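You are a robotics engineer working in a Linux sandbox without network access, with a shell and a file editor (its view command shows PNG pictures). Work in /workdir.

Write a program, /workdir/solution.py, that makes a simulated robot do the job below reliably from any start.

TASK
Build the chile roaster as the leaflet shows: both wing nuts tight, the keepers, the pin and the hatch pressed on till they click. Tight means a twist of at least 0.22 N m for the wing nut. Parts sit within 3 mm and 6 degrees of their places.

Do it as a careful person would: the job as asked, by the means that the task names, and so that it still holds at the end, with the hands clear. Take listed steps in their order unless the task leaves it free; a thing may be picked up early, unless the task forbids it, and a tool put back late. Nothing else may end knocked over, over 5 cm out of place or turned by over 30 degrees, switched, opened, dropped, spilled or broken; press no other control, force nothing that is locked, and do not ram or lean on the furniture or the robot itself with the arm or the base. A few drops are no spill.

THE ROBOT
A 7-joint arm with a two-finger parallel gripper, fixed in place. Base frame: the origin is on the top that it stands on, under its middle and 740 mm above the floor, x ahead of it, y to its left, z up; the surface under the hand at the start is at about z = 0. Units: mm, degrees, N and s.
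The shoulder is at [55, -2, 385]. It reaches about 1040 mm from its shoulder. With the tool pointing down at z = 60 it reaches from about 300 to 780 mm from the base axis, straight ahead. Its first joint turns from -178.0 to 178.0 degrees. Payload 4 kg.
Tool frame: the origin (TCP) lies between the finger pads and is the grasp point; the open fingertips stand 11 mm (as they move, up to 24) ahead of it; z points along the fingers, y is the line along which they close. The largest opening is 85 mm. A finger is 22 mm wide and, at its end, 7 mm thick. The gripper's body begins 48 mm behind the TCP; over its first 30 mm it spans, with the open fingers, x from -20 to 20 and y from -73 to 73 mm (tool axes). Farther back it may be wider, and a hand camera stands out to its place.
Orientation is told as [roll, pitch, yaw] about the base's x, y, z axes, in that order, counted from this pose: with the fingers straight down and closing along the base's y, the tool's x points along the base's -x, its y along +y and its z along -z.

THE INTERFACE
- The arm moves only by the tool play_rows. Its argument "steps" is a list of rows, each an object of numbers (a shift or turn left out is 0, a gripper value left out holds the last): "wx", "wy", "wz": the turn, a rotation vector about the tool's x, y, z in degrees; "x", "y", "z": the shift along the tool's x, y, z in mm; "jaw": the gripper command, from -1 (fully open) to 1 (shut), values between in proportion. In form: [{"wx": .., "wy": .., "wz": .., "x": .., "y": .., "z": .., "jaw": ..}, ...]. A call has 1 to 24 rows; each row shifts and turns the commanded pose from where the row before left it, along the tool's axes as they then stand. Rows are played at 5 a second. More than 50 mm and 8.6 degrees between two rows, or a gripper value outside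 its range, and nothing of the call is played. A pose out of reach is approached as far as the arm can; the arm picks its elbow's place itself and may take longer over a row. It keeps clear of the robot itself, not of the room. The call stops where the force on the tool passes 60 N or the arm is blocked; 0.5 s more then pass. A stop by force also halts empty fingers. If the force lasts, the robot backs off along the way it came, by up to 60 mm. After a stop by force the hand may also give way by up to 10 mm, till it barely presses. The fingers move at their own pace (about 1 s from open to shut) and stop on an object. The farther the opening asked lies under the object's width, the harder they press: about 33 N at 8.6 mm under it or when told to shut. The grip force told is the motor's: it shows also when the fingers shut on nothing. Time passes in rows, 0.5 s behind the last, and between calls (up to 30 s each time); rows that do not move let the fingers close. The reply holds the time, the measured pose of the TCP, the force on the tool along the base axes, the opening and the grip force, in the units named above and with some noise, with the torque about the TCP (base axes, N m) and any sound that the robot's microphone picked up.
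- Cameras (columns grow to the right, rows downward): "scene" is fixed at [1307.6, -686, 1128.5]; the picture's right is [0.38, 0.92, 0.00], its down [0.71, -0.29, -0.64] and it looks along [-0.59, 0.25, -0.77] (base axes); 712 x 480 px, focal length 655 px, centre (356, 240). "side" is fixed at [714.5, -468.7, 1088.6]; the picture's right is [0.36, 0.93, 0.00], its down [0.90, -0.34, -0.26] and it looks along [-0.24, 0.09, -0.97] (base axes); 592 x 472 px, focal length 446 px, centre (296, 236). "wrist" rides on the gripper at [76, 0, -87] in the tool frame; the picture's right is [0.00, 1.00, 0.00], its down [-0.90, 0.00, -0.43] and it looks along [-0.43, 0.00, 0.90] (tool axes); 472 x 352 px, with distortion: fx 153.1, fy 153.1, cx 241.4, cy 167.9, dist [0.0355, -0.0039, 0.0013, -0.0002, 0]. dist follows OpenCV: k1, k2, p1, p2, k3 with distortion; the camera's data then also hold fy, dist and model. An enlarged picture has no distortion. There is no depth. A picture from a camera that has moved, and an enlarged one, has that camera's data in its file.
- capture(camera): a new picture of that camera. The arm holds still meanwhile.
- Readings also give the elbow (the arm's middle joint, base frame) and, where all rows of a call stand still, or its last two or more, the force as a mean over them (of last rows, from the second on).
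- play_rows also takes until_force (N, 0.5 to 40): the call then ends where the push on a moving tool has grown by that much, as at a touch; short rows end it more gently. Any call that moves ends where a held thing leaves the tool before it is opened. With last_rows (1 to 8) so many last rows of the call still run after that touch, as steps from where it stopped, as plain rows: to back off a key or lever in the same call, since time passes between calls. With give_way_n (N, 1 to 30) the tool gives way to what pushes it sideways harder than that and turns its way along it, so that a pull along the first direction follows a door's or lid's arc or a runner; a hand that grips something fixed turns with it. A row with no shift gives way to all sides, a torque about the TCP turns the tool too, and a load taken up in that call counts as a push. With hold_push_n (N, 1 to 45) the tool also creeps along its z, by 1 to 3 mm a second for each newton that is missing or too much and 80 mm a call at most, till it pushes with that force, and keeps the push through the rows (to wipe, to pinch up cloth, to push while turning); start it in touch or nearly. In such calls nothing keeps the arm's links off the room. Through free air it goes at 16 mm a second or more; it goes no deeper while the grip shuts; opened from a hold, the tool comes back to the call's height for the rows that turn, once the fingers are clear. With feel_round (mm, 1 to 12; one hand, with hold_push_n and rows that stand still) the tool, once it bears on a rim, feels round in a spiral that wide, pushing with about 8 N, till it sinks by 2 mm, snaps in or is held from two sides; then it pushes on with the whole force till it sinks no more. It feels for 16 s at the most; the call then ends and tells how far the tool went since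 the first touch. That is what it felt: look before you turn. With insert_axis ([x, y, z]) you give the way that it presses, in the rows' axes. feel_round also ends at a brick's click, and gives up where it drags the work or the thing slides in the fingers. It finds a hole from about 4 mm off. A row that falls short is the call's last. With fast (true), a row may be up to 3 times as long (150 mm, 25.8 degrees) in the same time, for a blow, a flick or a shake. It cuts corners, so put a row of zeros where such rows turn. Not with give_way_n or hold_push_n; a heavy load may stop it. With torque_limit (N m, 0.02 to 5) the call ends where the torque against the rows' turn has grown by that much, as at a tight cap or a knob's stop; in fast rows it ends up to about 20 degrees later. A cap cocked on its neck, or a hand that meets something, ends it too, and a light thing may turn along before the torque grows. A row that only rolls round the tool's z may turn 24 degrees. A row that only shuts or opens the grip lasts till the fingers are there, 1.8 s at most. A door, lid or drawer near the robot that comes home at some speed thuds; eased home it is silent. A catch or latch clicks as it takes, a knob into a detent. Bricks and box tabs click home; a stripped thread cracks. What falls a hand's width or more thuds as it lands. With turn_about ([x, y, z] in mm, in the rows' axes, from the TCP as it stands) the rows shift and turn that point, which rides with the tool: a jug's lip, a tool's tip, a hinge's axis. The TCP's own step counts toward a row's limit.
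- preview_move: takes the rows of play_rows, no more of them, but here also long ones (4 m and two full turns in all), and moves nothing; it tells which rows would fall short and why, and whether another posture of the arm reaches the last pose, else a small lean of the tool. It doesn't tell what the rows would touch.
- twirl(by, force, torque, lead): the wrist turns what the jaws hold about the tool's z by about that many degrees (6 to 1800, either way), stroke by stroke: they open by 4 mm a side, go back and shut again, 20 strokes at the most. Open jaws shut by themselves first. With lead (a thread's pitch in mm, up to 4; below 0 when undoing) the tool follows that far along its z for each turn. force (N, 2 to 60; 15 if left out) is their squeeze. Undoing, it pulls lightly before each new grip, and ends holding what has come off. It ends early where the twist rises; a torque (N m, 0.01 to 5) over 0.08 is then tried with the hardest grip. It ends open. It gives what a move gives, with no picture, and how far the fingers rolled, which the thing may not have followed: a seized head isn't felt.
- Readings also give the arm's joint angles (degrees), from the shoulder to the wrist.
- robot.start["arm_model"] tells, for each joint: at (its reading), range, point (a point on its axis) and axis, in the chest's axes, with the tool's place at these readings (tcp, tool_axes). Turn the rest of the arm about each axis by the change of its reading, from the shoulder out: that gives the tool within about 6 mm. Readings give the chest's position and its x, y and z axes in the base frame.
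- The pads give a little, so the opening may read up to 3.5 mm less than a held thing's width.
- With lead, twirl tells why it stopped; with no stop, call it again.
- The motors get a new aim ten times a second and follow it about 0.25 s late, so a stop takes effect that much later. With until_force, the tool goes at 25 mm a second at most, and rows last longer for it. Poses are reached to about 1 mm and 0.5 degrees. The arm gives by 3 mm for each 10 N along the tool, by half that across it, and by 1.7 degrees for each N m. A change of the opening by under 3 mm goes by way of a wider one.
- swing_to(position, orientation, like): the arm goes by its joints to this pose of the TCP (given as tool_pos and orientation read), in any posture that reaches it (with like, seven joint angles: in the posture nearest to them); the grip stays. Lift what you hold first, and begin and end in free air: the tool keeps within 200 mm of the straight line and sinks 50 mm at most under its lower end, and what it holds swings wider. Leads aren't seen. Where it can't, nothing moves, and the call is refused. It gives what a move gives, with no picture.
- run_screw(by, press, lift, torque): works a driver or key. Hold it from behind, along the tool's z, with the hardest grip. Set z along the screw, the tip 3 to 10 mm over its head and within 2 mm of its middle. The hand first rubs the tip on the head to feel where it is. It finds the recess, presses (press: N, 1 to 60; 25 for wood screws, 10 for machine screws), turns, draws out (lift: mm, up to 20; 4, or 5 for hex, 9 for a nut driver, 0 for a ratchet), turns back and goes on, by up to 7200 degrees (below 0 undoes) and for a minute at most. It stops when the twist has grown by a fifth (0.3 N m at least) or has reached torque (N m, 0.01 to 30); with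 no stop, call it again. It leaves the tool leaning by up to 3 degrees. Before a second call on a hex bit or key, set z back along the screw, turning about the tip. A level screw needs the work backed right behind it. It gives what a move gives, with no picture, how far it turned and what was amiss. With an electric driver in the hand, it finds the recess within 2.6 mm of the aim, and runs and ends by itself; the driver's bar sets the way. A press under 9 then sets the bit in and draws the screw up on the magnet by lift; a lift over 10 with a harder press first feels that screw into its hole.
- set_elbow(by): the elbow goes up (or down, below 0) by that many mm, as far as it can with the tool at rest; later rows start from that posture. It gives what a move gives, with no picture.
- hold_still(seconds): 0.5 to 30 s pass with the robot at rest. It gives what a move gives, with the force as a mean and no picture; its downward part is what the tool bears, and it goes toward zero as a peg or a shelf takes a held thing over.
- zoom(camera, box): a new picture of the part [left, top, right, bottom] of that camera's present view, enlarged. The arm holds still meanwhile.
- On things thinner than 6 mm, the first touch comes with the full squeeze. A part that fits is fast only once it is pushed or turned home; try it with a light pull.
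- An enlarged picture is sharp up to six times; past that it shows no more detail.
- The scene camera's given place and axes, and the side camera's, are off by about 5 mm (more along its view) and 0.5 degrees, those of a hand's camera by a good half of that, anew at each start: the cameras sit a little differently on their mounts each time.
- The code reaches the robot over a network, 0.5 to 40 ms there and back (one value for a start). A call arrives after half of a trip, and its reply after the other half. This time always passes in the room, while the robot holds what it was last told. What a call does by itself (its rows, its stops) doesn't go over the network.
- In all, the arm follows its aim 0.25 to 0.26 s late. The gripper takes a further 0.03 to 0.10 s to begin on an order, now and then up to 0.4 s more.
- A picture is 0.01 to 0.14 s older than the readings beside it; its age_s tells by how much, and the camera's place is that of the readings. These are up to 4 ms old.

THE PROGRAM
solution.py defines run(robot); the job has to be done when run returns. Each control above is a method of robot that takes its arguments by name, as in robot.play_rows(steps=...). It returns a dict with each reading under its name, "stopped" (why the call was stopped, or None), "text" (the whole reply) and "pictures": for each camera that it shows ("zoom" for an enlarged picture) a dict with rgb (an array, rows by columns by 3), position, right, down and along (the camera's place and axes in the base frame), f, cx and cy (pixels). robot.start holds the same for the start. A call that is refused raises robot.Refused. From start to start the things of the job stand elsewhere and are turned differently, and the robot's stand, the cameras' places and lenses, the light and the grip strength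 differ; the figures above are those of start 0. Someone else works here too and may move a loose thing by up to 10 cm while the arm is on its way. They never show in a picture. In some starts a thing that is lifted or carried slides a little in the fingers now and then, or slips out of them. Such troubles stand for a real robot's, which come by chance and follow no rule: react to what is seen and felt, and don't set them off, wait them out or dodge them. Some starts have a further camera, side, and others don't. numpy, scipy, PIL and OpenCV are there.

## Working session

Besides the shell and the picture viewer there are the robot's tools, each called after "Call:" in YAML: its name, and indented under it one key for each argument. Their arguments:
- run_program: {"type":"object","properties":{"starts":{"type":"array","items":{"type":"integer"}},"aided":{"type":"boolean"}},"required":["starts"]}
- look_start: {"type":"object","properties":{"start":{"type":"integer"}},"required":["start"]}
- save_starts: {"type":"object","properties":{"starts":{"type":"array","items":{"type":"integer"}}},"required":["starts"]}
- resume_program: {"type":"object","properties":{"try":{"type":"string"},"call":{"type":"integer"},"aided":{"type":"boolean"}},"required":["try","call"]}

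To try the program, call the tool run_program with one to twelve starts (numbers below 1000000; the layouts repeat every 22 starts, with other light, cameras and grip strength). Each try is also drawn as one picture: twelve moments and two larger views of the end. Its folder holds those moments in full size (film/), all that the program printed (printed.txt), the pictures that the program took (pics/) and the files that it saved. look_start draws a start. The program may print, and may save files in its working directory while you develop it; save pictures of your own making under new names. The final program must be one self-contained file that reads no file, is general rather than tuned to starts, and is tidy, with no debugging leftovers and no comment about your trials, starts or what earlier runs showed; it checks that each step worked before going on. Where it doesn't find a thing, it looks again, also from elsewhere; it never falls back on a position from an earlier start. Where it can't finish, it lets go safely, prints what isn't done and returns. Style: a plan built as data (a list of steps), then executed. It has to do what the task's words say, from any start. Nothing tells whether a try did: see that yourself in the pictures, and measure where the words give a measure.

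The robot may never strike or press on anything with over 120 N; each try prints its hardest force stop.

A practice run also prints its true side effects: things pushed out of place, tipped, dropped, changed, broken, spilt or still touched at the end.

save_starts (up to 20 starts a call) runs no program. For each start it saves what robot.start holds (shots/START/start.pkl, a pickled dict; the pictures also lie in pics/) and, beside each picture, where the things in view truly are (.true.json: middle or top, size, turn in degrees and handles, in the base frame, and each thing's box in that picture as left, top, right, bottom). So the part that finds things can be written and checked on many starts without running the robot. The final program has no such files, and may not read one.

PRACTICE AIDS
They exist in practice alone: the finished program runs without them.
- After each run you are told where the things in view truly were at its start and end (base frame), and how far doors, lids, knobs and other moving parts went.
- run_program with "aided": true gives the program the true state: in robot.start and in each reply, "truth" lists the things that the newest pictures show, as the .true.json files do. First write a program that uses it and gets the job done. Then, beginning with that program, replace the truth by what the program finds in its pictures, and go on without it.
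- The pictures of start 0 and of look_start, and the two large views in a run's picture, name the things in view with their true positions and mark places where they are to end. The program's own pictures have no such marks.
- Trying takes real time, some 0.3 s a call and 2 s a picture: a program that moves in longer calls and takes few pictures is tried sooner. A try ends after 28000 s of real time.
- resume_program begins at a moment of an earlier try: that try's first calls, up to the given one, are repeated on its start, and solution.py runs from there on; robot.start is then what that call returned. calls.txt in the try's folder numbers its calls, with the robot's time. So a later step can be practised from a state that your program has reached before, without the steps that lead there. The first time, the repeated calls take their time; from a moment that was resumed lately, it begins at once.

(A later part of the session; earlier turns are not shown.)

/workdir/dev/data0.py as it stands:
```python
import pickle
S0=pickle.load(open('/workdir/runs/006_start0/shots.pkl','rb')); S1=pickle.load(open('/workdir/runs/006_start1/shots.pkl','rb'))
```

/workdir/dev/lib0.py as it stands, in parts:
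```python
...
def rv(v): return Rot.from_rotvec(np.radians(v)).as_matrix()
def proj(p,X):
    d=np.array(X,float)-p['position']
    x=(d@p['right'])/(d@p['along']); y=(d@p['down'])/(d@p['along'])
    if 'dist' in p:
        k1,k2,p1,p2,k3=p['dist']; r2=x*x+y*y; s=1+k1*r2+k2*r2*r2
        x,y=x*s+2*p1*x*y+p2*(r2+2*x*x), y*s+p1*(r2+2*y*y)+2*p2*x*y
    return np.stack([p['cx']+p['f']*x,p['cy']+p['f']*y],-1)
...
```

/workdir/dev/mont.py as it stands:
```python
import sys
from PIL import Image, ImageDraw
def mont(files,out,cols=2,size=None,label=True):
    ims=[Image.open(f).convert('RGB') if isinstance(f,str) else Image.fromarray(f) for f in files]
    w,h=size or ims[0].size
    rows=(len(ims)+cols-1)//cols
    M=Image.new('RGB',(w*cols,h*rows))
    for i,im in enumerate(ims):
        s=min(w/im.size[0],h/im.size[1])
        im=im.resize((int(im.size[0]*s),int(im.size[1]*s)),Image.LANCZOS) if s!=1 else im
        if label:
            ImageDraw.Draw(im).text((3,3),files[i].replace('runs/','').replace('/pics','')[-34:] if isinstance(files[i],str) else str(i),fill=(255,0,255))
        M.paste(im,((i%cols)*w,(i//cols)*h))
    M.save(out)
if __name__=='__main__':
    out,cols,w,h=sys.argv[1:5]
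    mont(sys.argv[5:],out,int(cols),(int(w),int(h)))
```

```bash
mkdir -p /workdir/src; cd /workdir/src; cat > a_geometry.py <<'EOF'
import itertools
from dataclasses import dataclass, field

import cv2
import numpy as np
from scipy.spatial import ConvexHull
from scipy.spatial.transform import Rotation

cv2.setNumThreads(1)

# ----------------------------------------------------------------------------
# Frames: a pose is a 4 x 4 matrix; lengths are in mm and angles in degrees.
# ----------------------------------------------------------------------------

X, Y, Z = np.eye(3)


def shift(*p):
    T = np.eye(4)
    T[:3, 3] = np.ravel(p)
    return T


def turn(axis, angle=1.0):
    T = np.eye(4)
    T[:3, :3] = cv2.Rodrigues(np.radians(np.asarray(axis, float) * angle))[0]
    return T


def turn_about(point, axis, angle=1.0):
    return shift(point) @ turn(axis, angle) @ shift(-np.asarray(point, float))


def inverse(T):
    U = np.eye(4)
    U[:3, :3] = T[:3, :3].T
    U[:3, 3] = -T[:3, :3].T @ T[:3, 3]
    return U


def apply(T, points):
    return np.asarray(points, float) @ T[:3, :3].T + T[:3, 3]


def rotvec(T):
    return Rotation.from_matrix(T[:3, :3]).as_rotvec(degrees=True)


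def norm(v):
    return np.linalg.norm(v, axis=-1)


def unit(v):
    return v / np.maximum(norm(v), 1e-9)[..., None]


def angle_between(a, b):
    return np.degrees(np.arccos(np.clip(np.dot(unit(a), unit(b)), -1, 1)))


def wrap(angle):
    return (angle + 180) % 360 - 180


def placed(T, position):
    """The pose T, moved without turning to the given position."""
    return shift(np.asarray(position, float) - T[:3, 3]) @ T


def blend(A, B, t):
    """The pose a share t of the way from A to B."""
    return placed(A @ turn(rotvec(inverse(A) @ B), t), (1 - t) * A[:3, 3] + t * B[:3, 3])


def apart(A, B):
    """The distance and the angle between two poses."""
    return norm(A[:3, 3] - B[:3, 3]), norm(rotvec(inverse(A) @ B))


# ----------------------------------------------------------------------------
# Shapes: unions of convex pieces, with the edges that a camera can see.
# ----------------------------------------------------------------------------


def box(x, y, z):
    return np.array(list(itertools.product(x, y, z)), float)


def prism(outline, axis, span):
    """A convex outline drawn out along the axis with this index."""
    return np.array([np.insert(np.array(p, float), axis, h) for h in span for p in outline])


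def circle(radius, centre=(0, 0), n=16):
    a = (np.arange(n) + 0.5) * 2 * np.pi / n
    return np.c_[np.cos(a), np.sin(a)] * radius + centre


def lathe(profile, axis, centre=(0, 0), n=16):
    """A turned piece from (place along the axis, radius) pairs."""
    return np.vstack([prism(circle(r, centre, n), axis, [h]) for h, r in profile])


def rounded(half_x, half_y, radius):
    ring = circle(radius, n=24)
    return ring + np.sign(ring) * (half_x - radius, half_y - radius)


def mirrored(outline):
    return [(-a, b) for a, b in outline]


class Shape:
    """pieces: (material, corners) pairs; marks: (closed line, normal of its face) pairs."""

    def __init__(self, pieces, marks=(), step=2.5):
        self.pieces = pieces
        self.corners = np.vstack([corners for _, corners in pieces])
        low, high = self.corners.min(0), self.corners.max(0)
        self.middle, self.radius = (low + high) / 2, norm(high - low) / 2
        self.marks, self.step = marks, step
        self.hulls = [ConvexHull(corners) for _, corners in pieces]
        planes = [np.unique(hull.equations.round(4) + 0.0, axis=0) for hull in self.hulls]
        self.planes = np.vstack(planes).astype(np.float32)
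        self.first = np.cumsum([0] + [len(p) for p in planes[:-1]])
        self._edges = self._skin = None

    def distance(self, points):
        """A lower bound of each point's distance from the shape, negative inside."""
        height = self.planes[:, :3] @ points.T.astype(np.float32) + self.planes[:, 3:]
        return np.maximum.reduceat(height, self.first).min(0)

    def hides(self, points, eye, slack=0.25):
        """Whether the shape lies between each point and the eye."""
        here = self.planes[:, :3] @ points.T.astype(np.float32) + self.planes[:, 3:] + slack
        there = self.planes[:, :3] @ eye.astype(np.float32)[:, None] + self.planes[:, 3:] + slack
        t = here / np.where(here == there, 1e-9, here - there)
        enter = np.where(here > 0, np.where(there > 0, 2, t), 0)
        leave = np.where((here <= 0) & (there > 0), t, 1)
        return (np.maximum.reduceat(enter, self.first) < np.minimum.reduceat(leave, self.first)).any(0)

    @property
    def edges(self):
        """Samples along all edges: point, direction, both face normals, and whether sharp."""
        if self._edges is None:
            lines = []
            for hull in self.hulls:
                sharp_from = 25 if len(hull.points) < 24 else 60
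                for face, others in enumerate(hull.neighbors):
                    for k, other in enumerate(others):
                        n1, n2 = hull.equations[[face, other], :3]
                        if other > face and n1 @ n2 < 0.9995:
                            a, b = hull.points[np.delete(hull.simplices[face], k)]
                            lines.append((a, b, n1, n2, angle_between(n1, n2) > sharp_from))
            for line, normal in self.marks:
                lines += [(a, b, normal, normal, True) for a, b in zip(line, np.roll(line, 1, 0))]
            a, b, n1, n2, sharp = map(np.array, zip(*lines))
            count = np.maximum(1, norm(b - a) // self.step).astype(int)
            i = np.repeat(np.arange(len(a)), count)
            t = np.concatenate([(np.arange(n) + 0.5) / n for n in count])[:, None]
            P, D, n1, n2, sharp = a[i] + t * (b - a)[i], unit(b - a)[i], n1[i], n2[i], sharp[i]
            is_mark = (n1 == n2).all(1)
            side = np.cross(D, n1)
            inside = sum(self.distance(P + u * n1 + v * side) < 0 for u, v in circle(0.4, n=12))
            seam = (inside == 6) & (np.sum(n1 * n2, 1) < 0.9) | (inside > 10)
            keep = is_mark | ~seam
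            self._edges = P[keep], D[keep], n1[keep], n2[keep], sharp[keep]
        return self._edges

    @property
    def skin(self):
        """Samples over the outer faces: point, normal and material."""
        if self._skin is None:
            rng, parts = np.random.default_rng(0), []
            cell = max(self.step, np.sqrt(sum(hull.area for hull in self.hulls) / 900))
            for (material, _), hull in zip(self.pieces, self.hulls):
                corners = hull.points[hull.simplices]
                area = norm(np.cross(corners[:, 1] - corners[:, 0], corners[:, 2] - corners[:, 0]))
                i = rng.choice(len(area), int(hull.area / cell ** 2) + 4, p=area / area.sum())
                P = np.einsum("nk,nkd->nd", rng.dirichlet((1, 1, 1), len(i)), corners[i])
                parts.append((P, hull.equations[i, :3], np.full(len(i), material)))
            P, N, material = (np.concatenate(column) for column in zip(*parts))
            keep = self.distance(P + 0.3 * N) > 0
            self._skin = P[keep], N[keep], material[keep]
        return self._skin
EOF
cat > c_vision.py <<'EOF'


# ----------------------------------------------------------------------------
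# Fitting shapes to pictures by their edges.
# ----------------------------------------------------------------------------


@dataclass
class Camera:
    """A camera's name and the correction of its given pose, in its own axes."""
    name: str
    doubt: tuple
    fix: np.ndarray = field(default_factory=lambda: np.eye(4))


class View:
    """One undistorted picture, with the things that may hide others in it."""

    def __init__(self, picture, camera, blockers=()):
        self.rgb = np.ascontiguousarray(picture["rgb"], np.uint8)
        self.given = shift(picture["position"])
        axes = np.array([picture[key] for key in ("right", "down", "along")]).T
        self.given[:3, :3] = Rotation.from_matrix(axes).as_matrix()
        self.f, self.centre = picture["f"], np.array([picture["cx"], picture["cy"]]) - 0.5
        self.size = np.array(self.rgb.shape[1::-1])
        self.camera, self.blockers = camera, list(blockers)

    @property
    def pose(self):
        return self.given @ self.camera.fix

    def project(self, points):
        """Pixels and depths of points."""
        P = apply(inverse(self.pose), points)
        depth = np.maximum(P[..., 2], 1.0)
        return P[..., :2] / depth[..., None] * self.f + self.centre, depth

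    def lift(self, pixels, height):
        """The points at this height that the pixels show."""
        pose = self.pose
        xy = (np.asarray(pixels, float) - self.centre) / self.f
        ray = xy @ pose[:3, :2].T + pose[:3, 2]
        return pose[:3, 3] + ray * ((height - pose[2, 3]) / np.minimum(ray[..., 2:], -0.05))

    def contains(self, pixels, margin=3):
        return ((pixels >= margin) & (pixels < self.size - margin)).all(-1)

    def unblocked(self, points, others=()):
        """Which points nothing hides; others are further (shape, pose) pairs."""
        eye, free = self.pose[:3, 3], np.ones(len(points), bool)
        ray = unit(points - eye)
        for shape, pose in [*self.blockers, *others]:
            near = free & (norm(np.cross(ray, apply(pose, shape.middle) - eye)) < shape.radius)
            if near.any():
                back = inverse(pose)
                free[near] = ~shape.hides(apply(back, points[near]), apply(back, eye))
        return free

    def outline(self, shape, pose, others=(), most=450):
        """The shape's visible edge samples: points and directions in its own frame."""
        P, D, n1, n2, sharp = shape.edges
        eye = apply(inverse(pose), self.pose[:3, 3])
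        front1, front2 = np.sum((eye - P) * n1, 1) > 0, np.sum((eye - P) * n2, 1) > 0
        i = np.flatnonzero((front1 != front2) | (sharp & front1))
        i = i[self.contains(self.project(apply(pose, P[i]))[0])]
        i = i[norm(np.cross(D[i], unit(P[i] - eye))) > 0.25]
        if len(i) > most:
            i = i[np.linspace(0, len(i) - 1, most).astype(int)]
        i = i[self.unblocked(apply(pose, P[i]), [(shape, pose), *others])]
        return P[i], D[i], front1[i] != front2[i]

    def normals(self, points, directions):
        """Pixels and depths of edge samples, with their unit normals in the picture."""
        pixels, depth = self.project(points)
        along = unit(self.project(points + 0.1 * directions)[0] - pixels)
        return pixels, depth, np.c_[-along[:, 1], along[:, 0]]

    def steps(self, pixels, normals, reach, keep=5):
        """Offsets and strengths of the clearest changes of colour along each normal."""
        stride = max(1.0, reach / 24)
        offsets = np.arange(-int(reach / stride) - 2, int(reach / stride) + 3) * stride
        image = cv2.GaussianBlur(np.sqrt(self.rgb.astype(np.float32) + 12), (0, 0), 0.6 * stride)
        line = 0
        for side in (-2.0, -1.0, 0.0, 1.0, 2.0):
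            start = pixels + side * np.c_[normals[:, 1], -normals[:, 0]]
            grid = (start[:, None] + offsets[:, None] * normals[:, None]).astype(np.float32)
            line = line + cv2.remap(image, grid, None, cv2.INTER_LINEAR, borderMode=cv2.BORDER_REPLICATE) / 5
        slope = norm(line[:, 2:] - line[:, :-2])
        before, here, after = slope[:, :-2], slope[:, 1:-1], slope[:, 2:]
        strength = np.where((here > before) & (here >= after), here - 0.7 * np.median(slope, 1)[:, None], 0)
        place = offsets[2:-2] + stride * (after - before) / np.maximum(4 * here - 2 * before - 2 * after, 1e-6)
        best = np.argsort(-strength, 1)[:, :keep]
        return np.take_along_axis(place, best, 1), np.maximum(np.take_along_axis(strength, best, 1), 0)


@dataclass(eq=False)
class Body:
    """A shape at a pose. doubt: how far it may be off, as turns and shifts in the given axes."""
    shape: Shape
    pose: np.ndarray
    doubt: tuple = (0.01, 0.01, 10, 10, 10, 0.01)
    axes: np.ndarray = field(default_factory=lambda: np.eye(3))
    support: float = 0.0
    samples: int = 0


def match(view, body, others, reach):
    """Pairs the body's visible edge samples with candidate edges in the picture."""
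    P, D, rim = view.outline(body.shape, body.pose, others)
    if len(P) < 6:
        return None
    pixels, depth, normals = view.normals(apply(body.pose, P), D @ body.pose[:3, :3].T)
    offsets, strength = view.steps(pixels, normals, max(4.0, reach * view.f / depth.mean()))
    trust = strength ** 2 / (strength ** 2 + 0.35 ** 2) * (0.4 + 0.6 * strength / (strength.max(1)[:, None] + 1e-6))
    return P, normals, np.sum(pixels * normals, 1)[:, None] + offsets, trust * np.where(rim, 1, 0.6)[:, None]


def residuals(view, body, matched, spread):
    """Each sample's gap to its edge in mm, its weight, and how the gap grows as the point moves."""
    P, normals, targets, trust = matched
    points, pose = apply(body.pose, P), view.pose
    pixels, depth = view.project(points)
    scale = depth / view.f
    gaps = (np.sum(pixels * normals, 1)[:, None] - targets) * scale[:, None]
    width = np.hypot(spread, 0.7 * scale)
    odds = trust * np.exp(-0.5 * (gaps / width[:, None]) ** 2)
    total = odds.sum(1)
    gap = (odds * gaps).sum(1) / (total + 1e-9)
    weight = total / (total + 0.25) / width ** 2
    slant = np.sum((pixels - view.centre) * normals, 1) / view.f
    return points, gap, weight, np.c_[normals, -slant] @ pose[:3, :3].T, width


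def fit(bodies, views, others=(), cameras=(), reach=6.0):
    """Moves the bodies, and corrects the cameras, until the edges lie on those in the views."""
    unknowns = [*bodies, *cameras]
    prior = 1 / np.concatenate([np.array(u.doubt, float) for u in unknowns]) ** 2
    moved = np.zeros(len(prior))
    stages = [r for r in (reach, reach / 2, reach / 4) if r > 1.6] + [1.2, 0.8]
    for stage in stages:
        pairs = [(view, b, match(view, body, [(o.shape, o.pose) for o in bodies if o is not body] + list(others), stage))
                 for view in views for b, body in enumerate(bodies)]
        pairs = [pair for pair in pairs if pair[2] is not None]
        for spread in np.array([0.55, 0.5, 0.42, 0.35, 0.3, 0.25]) * stage:
            H, g = np.diag(prior), prior * moved
            for view, b, matched in pairs:
                body = bodies[b]
                points, gap, weight, grow, _ = residuals(view, body, matched, spread)
                J = np.zeros((len(gap), len(prior)))
                lever = np.radians(np.cross(points - apply(body.pose, body.shape.middle), grow))
                J[:, 6 * b:6 * b + 6] = np.c_[lever @ body.axes, grow @ body.axes]
                for c, camera in enumerate(cameras, len(bodies)):
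                    if camera is view.camera:
                        pose = view.pose
                        lever = np.radians(np.cross(points - pose[:3, 3], grow))
                        J[:, 6 * c:6 * c + 6] = -np.c_[lever @ pose[:3, :3], grow @ pose[:3, :3]]
                weight = weight * min(1, 40 / len(gap)) ** 0.5
                H, g = H + J.T @ (J * weight[:, None]), g + J.T @ (gap * weight)
            step = -np.linalg.solve(H, g)
            moved += step
            for body, (w, v) in zip(bodies, step.reshape(-1, 2, 3)):
                middle = apply(body.pose, body.shape.middle)
                body.pose = shift(body.axes @ v) @ turn_about(middle, body.axes @ w) @ body.pose
            for camera, (w, v) in zip(cameras, step.reshape(-1, 2, 3)[len(bodies):]):
                camera.fix = camera.fix @ shift(v) @ turn(w)
    for b, body in enumerate(bodies):
        hits = [residuals(view, body, matched, 0.35) for view, k, matched in pairs if k == b]
        hits = np.concatenate([weight * width ** 2 for _, _, weight, _, width in hits] or [np.zeros(0)])
        body.samples, body.support = len(hits), float(np.mean(hits > 0.35)) if len(hits) else 0.0
EOF
cat > ../dev/models_p.py <<'EOF'
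# parametric models for measuring
def m_base(p):
    top=p['top']
    pcs=[('dark',prism(rounded(p['hx'],p['hy'],p['rc']),2,(p['bot'],top)))]
    for s in(-1,1):
        pcs+=[('steel',lathe([(top,p['rs']),(p['hs']-1,p['rs']),(p['hs'],p['rs']-.8)],2,(s*p['xs'],0),12)),
              ('steel',lathe([(top,p['rp']),(p['hp']-p['tp'],p['rp']),(p['hp'],p['rp2'])],2,(s*p['xp'],0),12))]
        for t in(-1,1):
            pcs+=[('steel',lathe([(top,p['rd']),(p['hd']-p['td'],p['rd']),(p['hd'],p['rd2'])],2,(s*p['xd'],t*p['yd']),12))]
    return pcs,[(prism(rounded(p['sx'],p['sy'],p['sr']),2,[top]),Z)]
P_base=dict(hx=155,hy=70,rc=18,bot=8,top=14,rs=3,hs=32,xs=127,rp=3,hp=38,tp=2,rp2=2,xp=65,rd=2.5,hd=23,td=2,rd2=1.5,xd=111,yd=30,sx=55,sy=18,sr=14)
def m_upright(p):
    sp=(p['x0'],p['x1']); f=p['foot']
    leg=[(p['w'],f),(p['neck'],p['zn']),(0,p['zn']),(0,p['za']),(p['wi'],p['zb']),(p['wi'],f)]
    leg=[(p['w'],f),(p['neck'],p['zn']),(0,p['zn']),(0,p['za']),(p['wi']*(p['za']-f)/(p['za']-p['zb']),f)]
    prong=[(p['neck'],p['zs']),(p['neck'],p['H']),(p['mouth'],p['H']),(p['slot'],p['zm']),(p['slot'],p['zs'])]
    pcs=[('red',box((p['x0'],p['x2']),(-p['w'],p['w']),(0,f))),('red',box(sp,(-p['wi']-8,p['wi']+8),(f,p['zb']))),('red',box(sp,(-p['neck'],p['neck']),(p['zt'],p['zs'])))]
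    pcs+=[('red',prism(o,0,sp)) for o in(leg,mirrored(leg),prong,mirrored(prong))]
    return pcs,[(prism(circle(r,c),2,[f]),Z) for r,c in((p['rs'],(0,0)),(p['ra'],(p['xd'],p['yd'])),(p['rb'],(p['xd'],-p['yd'])))]
P_upright=dict(x0=-36,x1=-30,x2=20,foot=5,w=45,neck=17,zn=84,za=80,wi=27,zb=16,zt=74,zs=95,H=112,mouth=8.5,slot=4.5,zm=106,rs=3.5,ra=3.3,rb=3,xd=-16,yd=30)
def m_spreader(p):
    H=p['H']
    pcs=[('tan',box((-p['hx'],p['hx']),(-p['hy'],p['hy']),(H-p['t'],H)))]+[('tan',box((-p['hx'],p['hx']),(s*p['hy'],s*(p['hy']-p['t'])),(0,H-p['t']))) for s in(-1,1)]
    holes=[(p['rp'],(s*p['xp'],0)) for s in(-1,1)]+[(p['r'],(i*p['dx'],j*p['dy'])) for i in range(-4,5) for j in(-1,0,1)]
    return pcs,[(prism(circle(r,c,8),2,[H]),Z) for r,c in holes]
P_spreader=dict(hx=75,hy=27,H=16,t=2,rp=3.6,xp=64,r=3,dx=12,dy=14)
def m_keeper(p): return [('gold',box((-p['hx'],p['hx']),(-p['hy'],p['hy']),(0,p['H'])))],[]
P_keeper=dict(hx=8,hy=22,H=17)
def m_nut(p):
    w=[(p['a0'],p['b0']),(p['a1'],p['b1']),(p['a2'],p['b2']),(p['a3'],p['b3']),(p['a4'],p['b4']),(p['a5'],p['b5']),(p['a6'],p['b6'])]
    return [('steel',lathe([(0,p['r0']),(p['h'],p['r1'])],2,n=20))]+[('steel',prism(o,1,(-p['t'],p['t']))) for o in(w,mirrored(w))],[(prism(circle(p['rh']),2,[p['h']]),Z)]
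P_nut=dict(r0=7.5,r1=6,h=12,rh=3,t=2,a0=6,b0=1.5,a1=13,b1=4,a2=17.5,b2=11,a3=18,b3=19,a4=16,b4=22,a5=11,b5=22,a6=6,b6=11)
def m_hatch(p):
    return [('steel',box((-p['hx'],p['hx']),(-p['hy'],p['hy']),(p['z0'],p['z1']))),('steel',box((-48,48),(-18,18),(0,p['z0']))),('dark',lathe([(p['z1'],p['rn']),(p['k0'],p['rn'])],2)),
            ('wood',lathe([(p['k0'],p['r0']),(p['k1'],p['r']),(p['k2'],p['r']),(p['k3'],p['r3'])],2,n=20))],[]
P_hatch=dict(hx=58,hy=24,z0=5,z1=7,rn=5,k0=14,r0=7,k1=17,r=10,k2=27,k3=30,r3=7.5)
def m_drum(p):
    R=p['R']; hexa=[(R*np.cos(a),R*np.sin(a)) for a in np.radians(np.arange(0,360,60))]; top=R*np.sin(np.pi/3); q=p['q']
    pcs=[('mesh',prism(hexa,0,(-p['hx'],p['hx']))),('steel',lathe([(-p['c0'],p['rc']),(-p['hx'],p['rc'])],0)),('steel',lathe([(p['c1'],p['rc']),(p['hx'],p['rc'])],0)),
         ('steel',lathe([(-p['e0'],p['ra']),(-p['c0'],p['ra'])],0)),('steel',lathe([(p['s0'],p['ra']),(p['c1'],p['ra'])],0)),
         ('steel',np.vstack([box((p['s0'],p['s1']),(-q,q),(-q,q)),box([p['e1']],(-p['q1'],p['q1']),(-p['q1'],p['q1']))]))]
    return pcs,[(prism([(-p['ox'],-p['oy']),(p['ox'],-p['oy']),(p['ox'],p['oy']),(-p['ox'],p['oy'])],2,[top]),Z),(prism(circle(p['rh'],(p['xh'],0),12),2,[q]),Z)]
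P_drum=dict(R=53,hx=66,c0=90,c1=90,rc=8,ra=4,e0=104,s0=104,s1=136,e1=139,q=4.5,q1=3,ox=53,oy=19.5,rh=2.5,xh=128)
def m_crank(p):
    q=p['q']; sq=[(-q,-q),(q,-q),(q,q),(-q,q)]; c=(0,-p['L'])
    return [('dark',lathe([(0,p['r']-1),(1,p['r']),(p['h']-1,p['r']),(p['h'],p['r']-1)],0,n=20)),('dark',box((p['a0'],p['a1']),(-p['w'],p['w']),(-p['e'],-8))),
            ('wood',lathe([(p['a1'],p['r0']),(p['x1'],p['rh']),(p['x2'],p['rh']),(p['x3'],p['r3']),(p['x4'],p['r4'])],0,c,20))],[(prism(sq,0,[0]),-X),(prism(sq,0,[p['h']]),X)]
P_crank=dict(r=11,h=16,a0=11,a1=16,w=7,e=58,L=50,r0=6,x1=23,rh=10,x2=57,x3=65,r3=8,x4=66,r4=6,q=5)
def m_pin(p):
    return [('steel',lathe([(0,p['rs']-.6),(1.5,p['rs']),(p['z1'],p['rs'])],2,n=12)),('gold',lathe([(p['z1'],p['r1']),(p['z1']+1,p['r1']),(p['z2'],p['r2'])],2)),('gold',lathe([(p['z2'],p['r2']),(p['z3'],p['r2'])],2)),
            ('gold',lathe([(p['z3'],p['r2']),(p['z4'],p['r']),(p['z5'],p['r']),(p['H'],p['r6'])],2,n=20))],[]
P_pin=dict(rs=1.8,z1=12,r1=5,z2=17,r2=3.5,z3=21,z4=24,r=7,z5=35,H=37,r6=5.5)
def m_holder(p):
    t=p['t']
    return [('wood',box((-35,35),(-45,45),(0,t))),('wood',box((p['px0'],p['px1']),(p['py']-p['pw'],p['py']+p['pw']),(t,92))),('wood',lathe([(p['px1'],p['rg']),(p['gx'],p['rg'])],0,(p['py'],p['gz']))),
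            ('wood',box((p['bx']-p['bw'],p['bx']+p['bw']),(p['by']-p['bw'],p['by']+p['bw']),(t,p['bz']))),('wood',box((p['rx0'],p['rx1']),(p['py']-p['rw'],p['py']+p['rw']),(t,p['rz'])))],[(prism(circle(p['rh'],(p['bx'],p['by']),12),2,[p['bz']]),Z)]
P_holder=dict(t=12,px0=-35,px1=-21,py=20,pw=12,rg=4,gx=16,gz=80,bx=14,by=-30,bw=10,bz=30,rx0=23,rx1=35,rw=12,rz=19,rh=2.6)
EOF
cat > ../dev/viz.py <<'EOF'
import sys; sys.path.insert(0,'/workdir/dev')
from mont import mont
def overlay(view,items,scale=1,others=(),crop=None):
    im=cv2.resize(view.rgb,None,fx=scale,fy=scale,interpolation=cv2.INTER_CUBIC)
    allp=[]
    for k,(shape,pose) in enumerate(items):
        P,D,rim=view.outline(shape,pose,[o for j,o in enumerate(items) if j!=k]+list(others),most=3000)
        if not len(P): continue
        px=(view.project(apply(pose,P))[0]+.5)*scale-.5; allp.append(px)
        for u,r in zip(px,rim): cv2.circle(im,tuple(np.round(u*16).astype(int)),12,(0,255,0) if r else (0,255,255),-1,cv2.LINE_AA,4)
    return im
EOF
cat > ../dev/measure.py <<'EOF'
import sys,pickle,json,os
for f in('src/a_geometry.py','src/c_vision.py','dev/models_p.py','dev/viz.py'): exec(open('/workdir/'+f).read())
from data0 import *
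from scipy.spatial import cKDTree
np.set_printoptions(precision=2,suppress=True,linewidth=150)
STEP=dict(base=4,drum=3,upright=2.5,spreader=3,holder=2.5,hatch=2.5,keeper=1.5,nut=1.2,pin=1.2,crank=2)
PAR={k:dict(globals()['P_'+k]) for k in STEP}
if os.path.exists('/workdir/dev/par.json'):
    for k,v in json.load(open('/workdir/dev/par.json')).items(): PAR[k].update({a:b for a,b in v.items() if a in PAR[k]})
def mk(k,p=None): return Shape(*globals()['m_'+k](p or PAR[k]),step=STEP[k])
def at(x,y,yaw,off=(0,0,0)): return shift(x,y,0)@turn(Z,yaw)@shift(*off)
def setup():
    sets=[]
    for S,items in((S0,[('upright',at(304,-410,93,(8,0,0)),range(0,5)),('keeper',at(120,-374,-82),range(5,9)),('nut',at(219,-348,-169),range(9,13)),('spreader',at(198,-271,1),range(13,16)),('hatch',at(284,-131,-4),range(16,19)),('base',at(460,-285,0),range(19,25)),('upright',at(697,-395,167,(8,0,0)),(25,26))]),
                   (S1,[('pin',at(335,517,0),range(0,4)),('crank',at(293,458,-115,(-33,0,59))@turn(Y,-1),range(4,9)),('holder',at(95,440,180),range(9,14)),('drum',at(145,292,-178,(-17.5,0,46)),range(14,20)),('keeper',at(363,493,133),range(20,24)),('nut',at(402,558,78),range(24,27))])):
        cam=Camera('wrist',(.4,.4,.4,3,3,4))
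        sets.append((cam,[(k,Body(mk(k),T,(.01,.01,3,3,3,.01) if k!='crank' else (2,2,3,3,3,2)),[View(S[i],cam) for i in ii]) for k,T,ii in items],[View(s,cam) for s in S if not isinstance(s['k'],str)]))
    return sets
def verts(k,p):
    pcs,marks=globals()['m_'+k](p); return [c for _,c in pcs]+[l for l,_ in marks]
def dims(k,group,fixed=(),reach=2.5,iters=5):
    """fit the numbers of one model; group = [(body,views)]"""
    for it in range(iters):
        p=PAR[k]; names=[n for n in p if n not in fixed]; sh=mk(k); V=verts(k,p)
        A=[];B=[];I=[]; off=np.cumsum([0]+[len(v) for v in V]); VV=np.vstack(V)
        for j,h in enumerate(sh.hulls):
            for s in h.simplices: I+=[(off[j]+s[a],off[j]+s[b]) for a,b in((0,1),(1,2),(0,2))]
        for j in range(len(sh.hulls),len(V)): n=len(V[j]); I+=[(off[j]+a,off[j]+(a+1)%n) for a in range(n)]
        I=np.unique(np.sort(I,1),axis=0); a,b=VV[I[:,0]],VV[I[:,1]]
        dV=np.stack([(np.vstack(verts(k,{**p,n:p[n]+.01}))-VV)/.01 for n in names],-1)
        n=len(names)+6*len(group); H=np.diag(np.r_[np.full(len(names),1.0),np.concatenate([1/np.array(g[0].doubt)**2 for g in group])]); g=np.zeros(n); sup=[]
        for gi,(body,views) in enumerate(group):
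            body.shape=sh
            for v in views:
                m=match(v,body,[],reach)
                if m is None: continue
                pts,gap,w,grow,width=residuals(v,body,m,max(.25,reach*.4*.7**it)); P=m[0]; sup+=list(w*width**2>.35)
                t=np.clip(np.einsum('ned,ed->ne',P[:,None]-a,b-a)/np.sum((b-a)**2,1),0,1); e=norm(a+t[...,None]*(b-a)-P[:,None]).argmin(1); t=t[np.arange(len(P)),e][:,None,None]
                J=np.zeros((len(P),n)); J[:,:len(names)]=np.einsum('nd,ndp->np',grow@body.pose[:3,:3],(1-t)*dV[I[e,0]]+t*dV[I[e,1]])
                J[:,len(names)+6*gi:len(names)+6*gi+6]=np.c_[np.radians(np.cross(pts-body.pose[:3,3],grow)),grow]
                H+=J.T@(J*w[:,None]); g+=J.T@(gap*w)
        st=-np.linalg.solve(H,g)
        for nme,d in zip(names,st): p[nme]=round(p[nme]+float(d),3)
        for gi,(body,_) in enumerate(group):
            d=st[len(names)+6*gi:][:6]; body.pose=shift(d[3:])@turn_about(body.pose[:3,3],d[:3])@body.pose
    for body,_ in group: body.shape=mk(k)
    return np.mean(sup)
if __name__=='__main__':
    sets=setup()
    for rnd in range(4):
        for cam,items,views in sets:
            fit([b for _,b,_ in items],views,cameras=[cam],reach=7 if rnd==0 else 3); print('cam',rotvec(cam.fix),cam.fix[:3,3])
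        for k in STEP:
            s=dims(k,[(b,v) for _,items,_ in sets for kk,b,v in items if kk==k],fixed={'upright':('x2',),'crank':('L',)}.get(k,()),reach=3 if rnd<2 else 1.5)
            if rnd==3: print(k,round(s,2),{a:round(b,1) for a,b in PAR[k].items()})
    for cam,items,views in sets:
        for k,b,_ in items: print(k,b.pose[:3,3],rotvec(b.pose),round(b.support,2))
    json.dump(PAR,open('/workdir/dev/par_out.json','w'))
    ims={}
    for cam,items,views in sets:
        for k,b,vs in items: ims.setdefault(k,[]).extend(overlay(v,[(b.shape,b.pose)]) for v in vs)
    pickle.dump((ims,[(cam.fix,[(k,b.pose) for k,b,_ in items]) for cam,items,_ in sets]),open('/tmp/ims.pkl','wb'))
EOF
cd /workdir/dev; export OMP_NUM_THREADS=1 OPENBLAS_NUM_THREADS=1; time python3 measure.py
```

```text
cam [0.29 0.05 0.06] [ 1.08 -0.19 -1.38]
cam [ 0.24 -0.02  0.05] [-1.56  3.23  4.01]
cam [0.24 0.06 0.07] [ 0.95 -0.31 -1.41]
cam [ 0.21 -0.02  0.05] [-1.45  3.1   3.95]
cam [0.23 0.06 0.07] [ 0.93 -0.34 -1.43]
cam [ 0.19 -0.02  0.05] [-1.43  3.03  3.92]
cam [0.23 0.06 0.07] [ 0.94 -0.33 -1.43]
cam [ 0.22 -0.01  0.06] [-1.52  3.11  3.98]
base 0.97 {'hx': 154.9, 'hy': 70.0, 'rc': 14.6, 'bot': 10.3, 'top': 14.2, 'rs': 2.8, 'hs': 31.3, 'xs': 126.0, 'rp': 2.9, 'hp': 38.4, 'tp': 2.5, 'rp2': 2.1, 'xp': 64.0, 'rd': 2.3, 'hd': 22.4, 'td': 4.8, 'rd2': 1.6, 'xd': 109.9, 'yd': 30.0, 'sx': 52.2, 'sy': 18.2, 'sr': 12.6}
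drum 0.92 {'R': 52.6, 'hx': 65.0, 'c0': 88.6, 'c1': 88.6, 'rc': 7.9, 'ra': 3.9, 'e0': 103.9, 's0': 103.1, 's1': 134.6, 'e1': 139.1, 'q': 4.1, 'q1': 3.8, 'ox': 52.4, 'oy': 19.1, 'rh': 2.2, 'xh': 129.3}
upright 0.89 {'x0': -35.9, 'x1': -30.1, 'x2': 20, 'foot': 4.6, 'w': 45.0, 'neck': 16.8, 'zn': 87.3, 'za': 82.8, 'wi': 27.5, 'zb': 17.5, 'zt': 74.0, 'zs': 91.9, 'H': 111.8, 'mouth': 8.3, 'slot': 4.7, 'zm': 103.9, 'rs': 3.6, 'ra': 3.0, 'rb': 3.0, 'xd': -15.8, 'yd': 30.0}
spreader 0.97 {'hx': 74.8, 'hy': 26.8, 'H': 16.0, 't': 2.2, 'rp': 3.9, 'xp': 64.1, 'r': 3.0, 'dx': 12.0, 'dy': 14.0}
holder 0.86 {'t': 11.0, 'px0': -34.6, 'px1': -21.2, 'py': 20.0, 'pw': 11.7, 'rg': 4.2, 'gx': 13.7, 'gz': 80.2, 'bx': 15.0, 'by': -30.2, 'bw': 8.8, 'bz': 28.1, 'rx0': 22.5, 'rx1': 34.9, 'rw': 11.5, 'rz': 19.3, 'rh': 2.2}
hatch 0.97 {'hx': 57.9, 'hy': 23.6, 'z0': 7.5, 'z1': 8.3, 'rn': 4.9, 'k0': 14.0, 'r0': 7.0, 'k1': 16.2, 'r': 10.0, 'k2': 28.2, 'k3': 30.1, 'r3': 8.5}
keeper 0.9 {'hx': 7.5, 'hy': 21.6, 'H': 17.0}
nut 0.94 {'r0': 7.7, 'r1': 6.4, 'h': 12.3, 'rh': 3.4, 't': 1.6, 'a0': 7.0, 'b0': 3.1, 'a1': 11.7, 'b1': 4.1, 'a2': 17.8, 'b2': 12.0, 'a3': 17.9, 'b3': 20.5, 'a4': 16.8, 'b4': 22.0, 'a5': 12.0, 'b5': 22.0, 'a6': 6.1, 'b6': 12.4}
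pin 0.86 {'rs': 1.6, 'z1': 14.1, 'r1': 4.8, 'z2': 16.0, 'r2': 3.4, 'z3': 22.5, 'z4': 26.3, 'r': 6.9, 'z5': 35.8, 'H': 37.3, 'r6': 6.0}
crank 0.95 {'r': 11.1, 'h': 15.1, 'a0': 9.9, 'a1': 14.8, 'w': 6.7, 'e': 56.7, 'L': 50, 'r0': 5.8, 'x1': 22.2, 'rh': 9.2, 'x2': 59.2, 'x3': 64.0, 'r3': 8.3, 'x4': 65.5, 'r4': 6.3, 'q': 5.0}
upright [ 302.97 -403.05    0.14] [-0.07  0.04 92.88] 0.9
keeper [ 118.86 -374.48    0.07] [ -0.01   0.   -81.47] 0.98
nut [ 218.43 -348.12   -0.01] [   0.01   -0.   -169.49] 0.94
spreader [ 197.32 -271.55   -0.01] [0.   0.03 1.19] 0.98
hatch [ 283.82 -131.55    0.01] [ 0.01 -0.01 -4.08] 0.96
base [ 459.67 -285.38   -0.01] [-0.05  0.02  0.08] 0.97
upright [ 688.36 -393.86    0.06] [ -0.14   0.   166.88] 0.91
pin [335.38 516.93  -0.01] [ 0.01 -0.01  3.27] 0.95
crank [306.48 487.68  59.07] [  -0.52   -0.31 -114.28] 0.96
holder [ 95.51 439.7   -0.04] [  -0.03    0.02 -179.81] 0.9
drum [163.19 292.11  46.14] [  -0.1     0.06 -178.19] 0.94
keeper [362.87 492.53   0.03] [  0.02  -0.   133.62] 0.93
nut [402.22 558.33  -0.01] [-0.    0.01 78.2 ] 0.97
real	1m6.868s
user	1m3.620s
sys	0m2.623s
```

```bash
cd /workdir/dev; cp par_out.json par.json; python3 -c "
import pickle; from mont import mont
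ims,_=pickle.load(open('/tmp/ims.pkl','rb'))
mont([ims['upright'][3],ims['upright'][1],ims['base'][1],ims['nut'][2],ims['drum'][1],ims['drum'][0],ims['pin'][3],ims['crank'][2],ims['crank'][3],ims['hatch'][2],ims['holder'][0],ims['keeper'][2]],'/tmp/a.png',3,(472,352))
"
```

```text
(no output)
```

View /tmp/a.png

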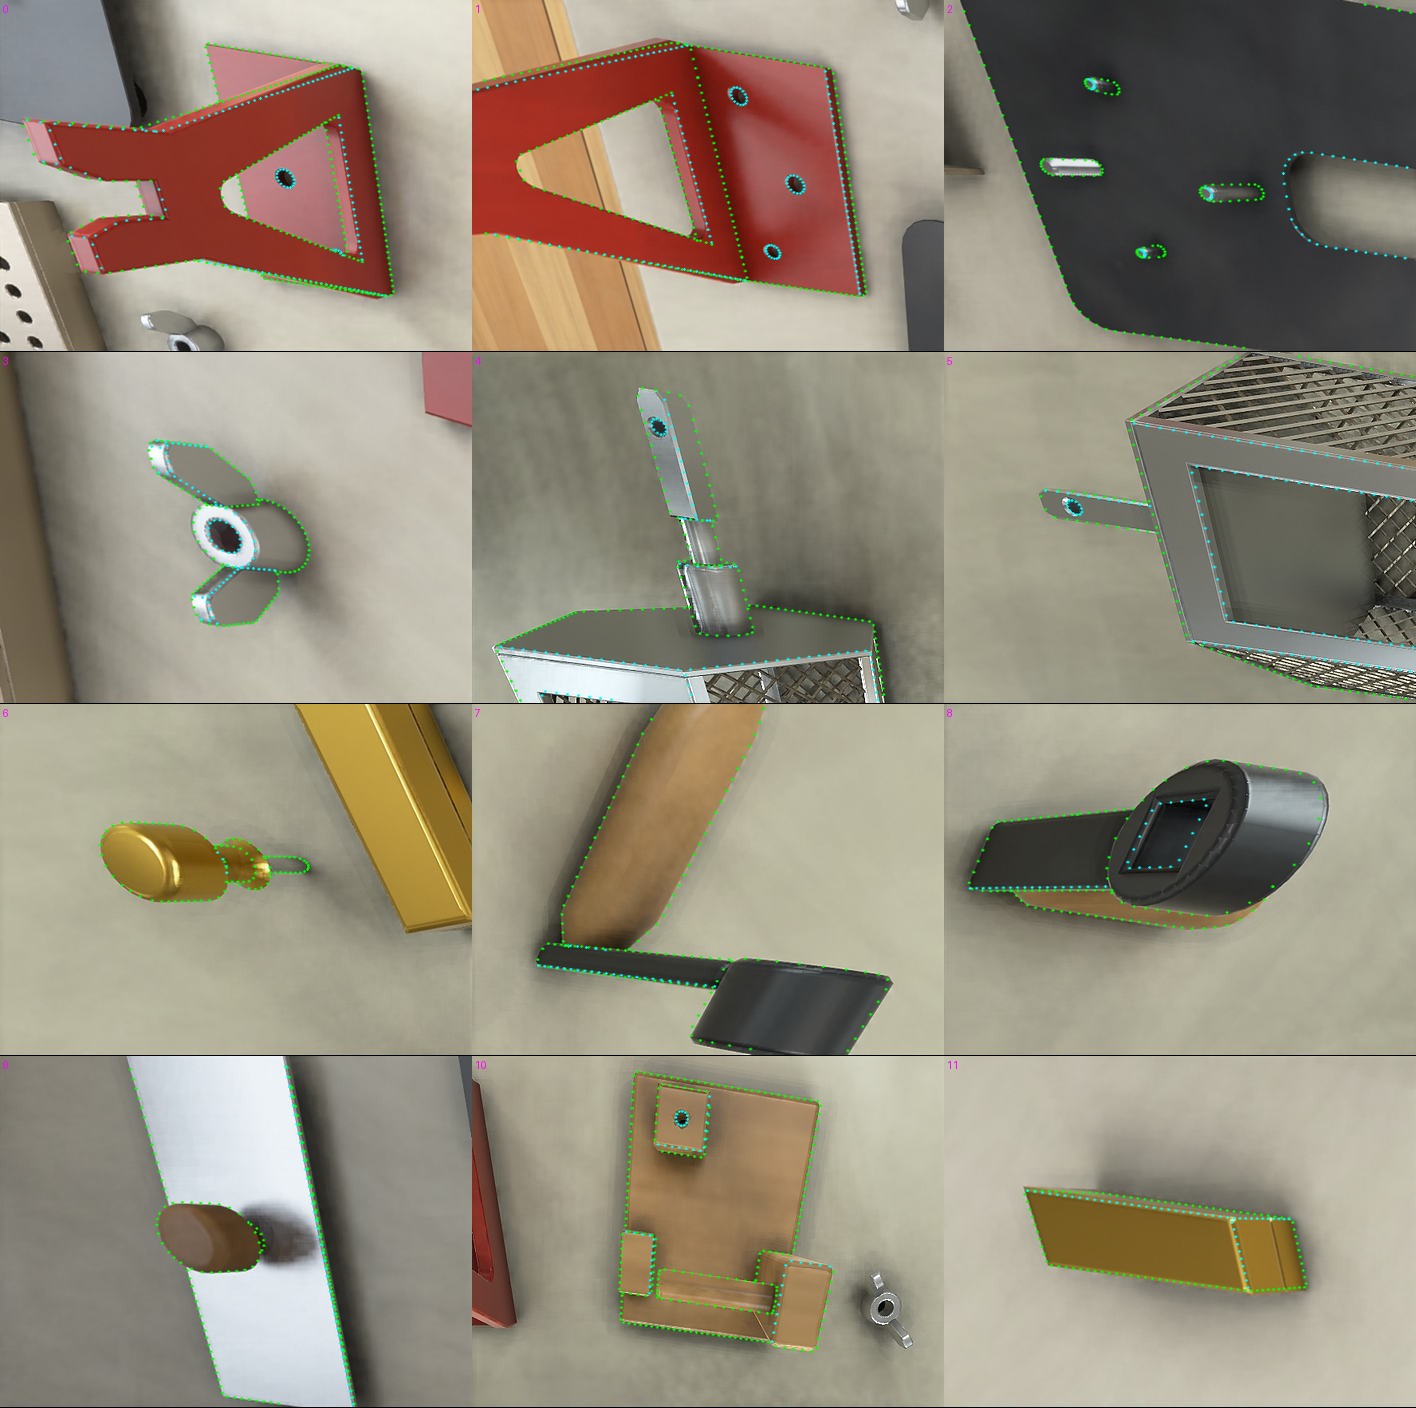

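```bash
cd /workdir/dev
python3 - <<'EOF'
import json,cv2,numpy as np,glob
from lib0 import *
from scipy.optimize import least_squares
d='/workdir/runs/004_start10/pics/'
pics=[]
for i in range(1,7):
    p={k:np.array(v) for k,v in json.load(open(d+f'00{i}_zoom.json')).items()}; p['rgb']=cv2.imread(d+f'00{i}_zoom.png'); pics.append(p)
# sheet corners: top-left (pic0), bottom-left (pic4), bottom-right (pic3)
obs=[(0,(28,195),(-1,1)),(4,(275,347),(-1,0)),(3,(701,226),(1,0))]
def T(v): 
    R=rv([0,0,v[2]])@rv([v[3],0,0]); return R,np.array([v[0],v[1],2])
def res(v):
    R,t=T(v); return np.r_[np.concatenate([proj(pics[i],t+R@[a*210,b*v[4],0])-u for i,u,(a,b) in obs])]
s=least_squares(res,[400,100,180,60,297]); print(s.x,s.fun)
R,t=T(s.x)
def rect(x0,x1,y0,y1,sc,idx):
    xs,ys=np.meshgrid(np.arange(x0,x1,1/sc),np.arange(y1,y0,-1/sc)); P=t+np.stack([xs,ys,0*xs],-1)@R.T
    out=np.zeros(xs.shape+(3,),np.uint8)
    for i in idx:
        u=(proj(pics[i],P)-.5).astype(np.float32); m=(u>0).all(-1)&(u<[711,479]).all(-1)
        out[m]=cv2.remap(pics[i]['rgb'],u,None,cv2.INTER_CUBIC)[m]
    return out
a=rect(-215,215,-5,302,3,range(6)); b=rect(50,205,10,90,1290/155,[3])
cv2.imwrite('/tmp/a.png',np.vstack([a,b[:,:1290]]))
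EOF
```

```text
[369.21388132 143.6807293  179.26432581  59.26834354 301.14922794] [ 0.00000000e+00 -2.27373675e-13  4.31960878e-01 -3.98607666e-01
 -4.94680189e-01  6.34651158e-01]
```

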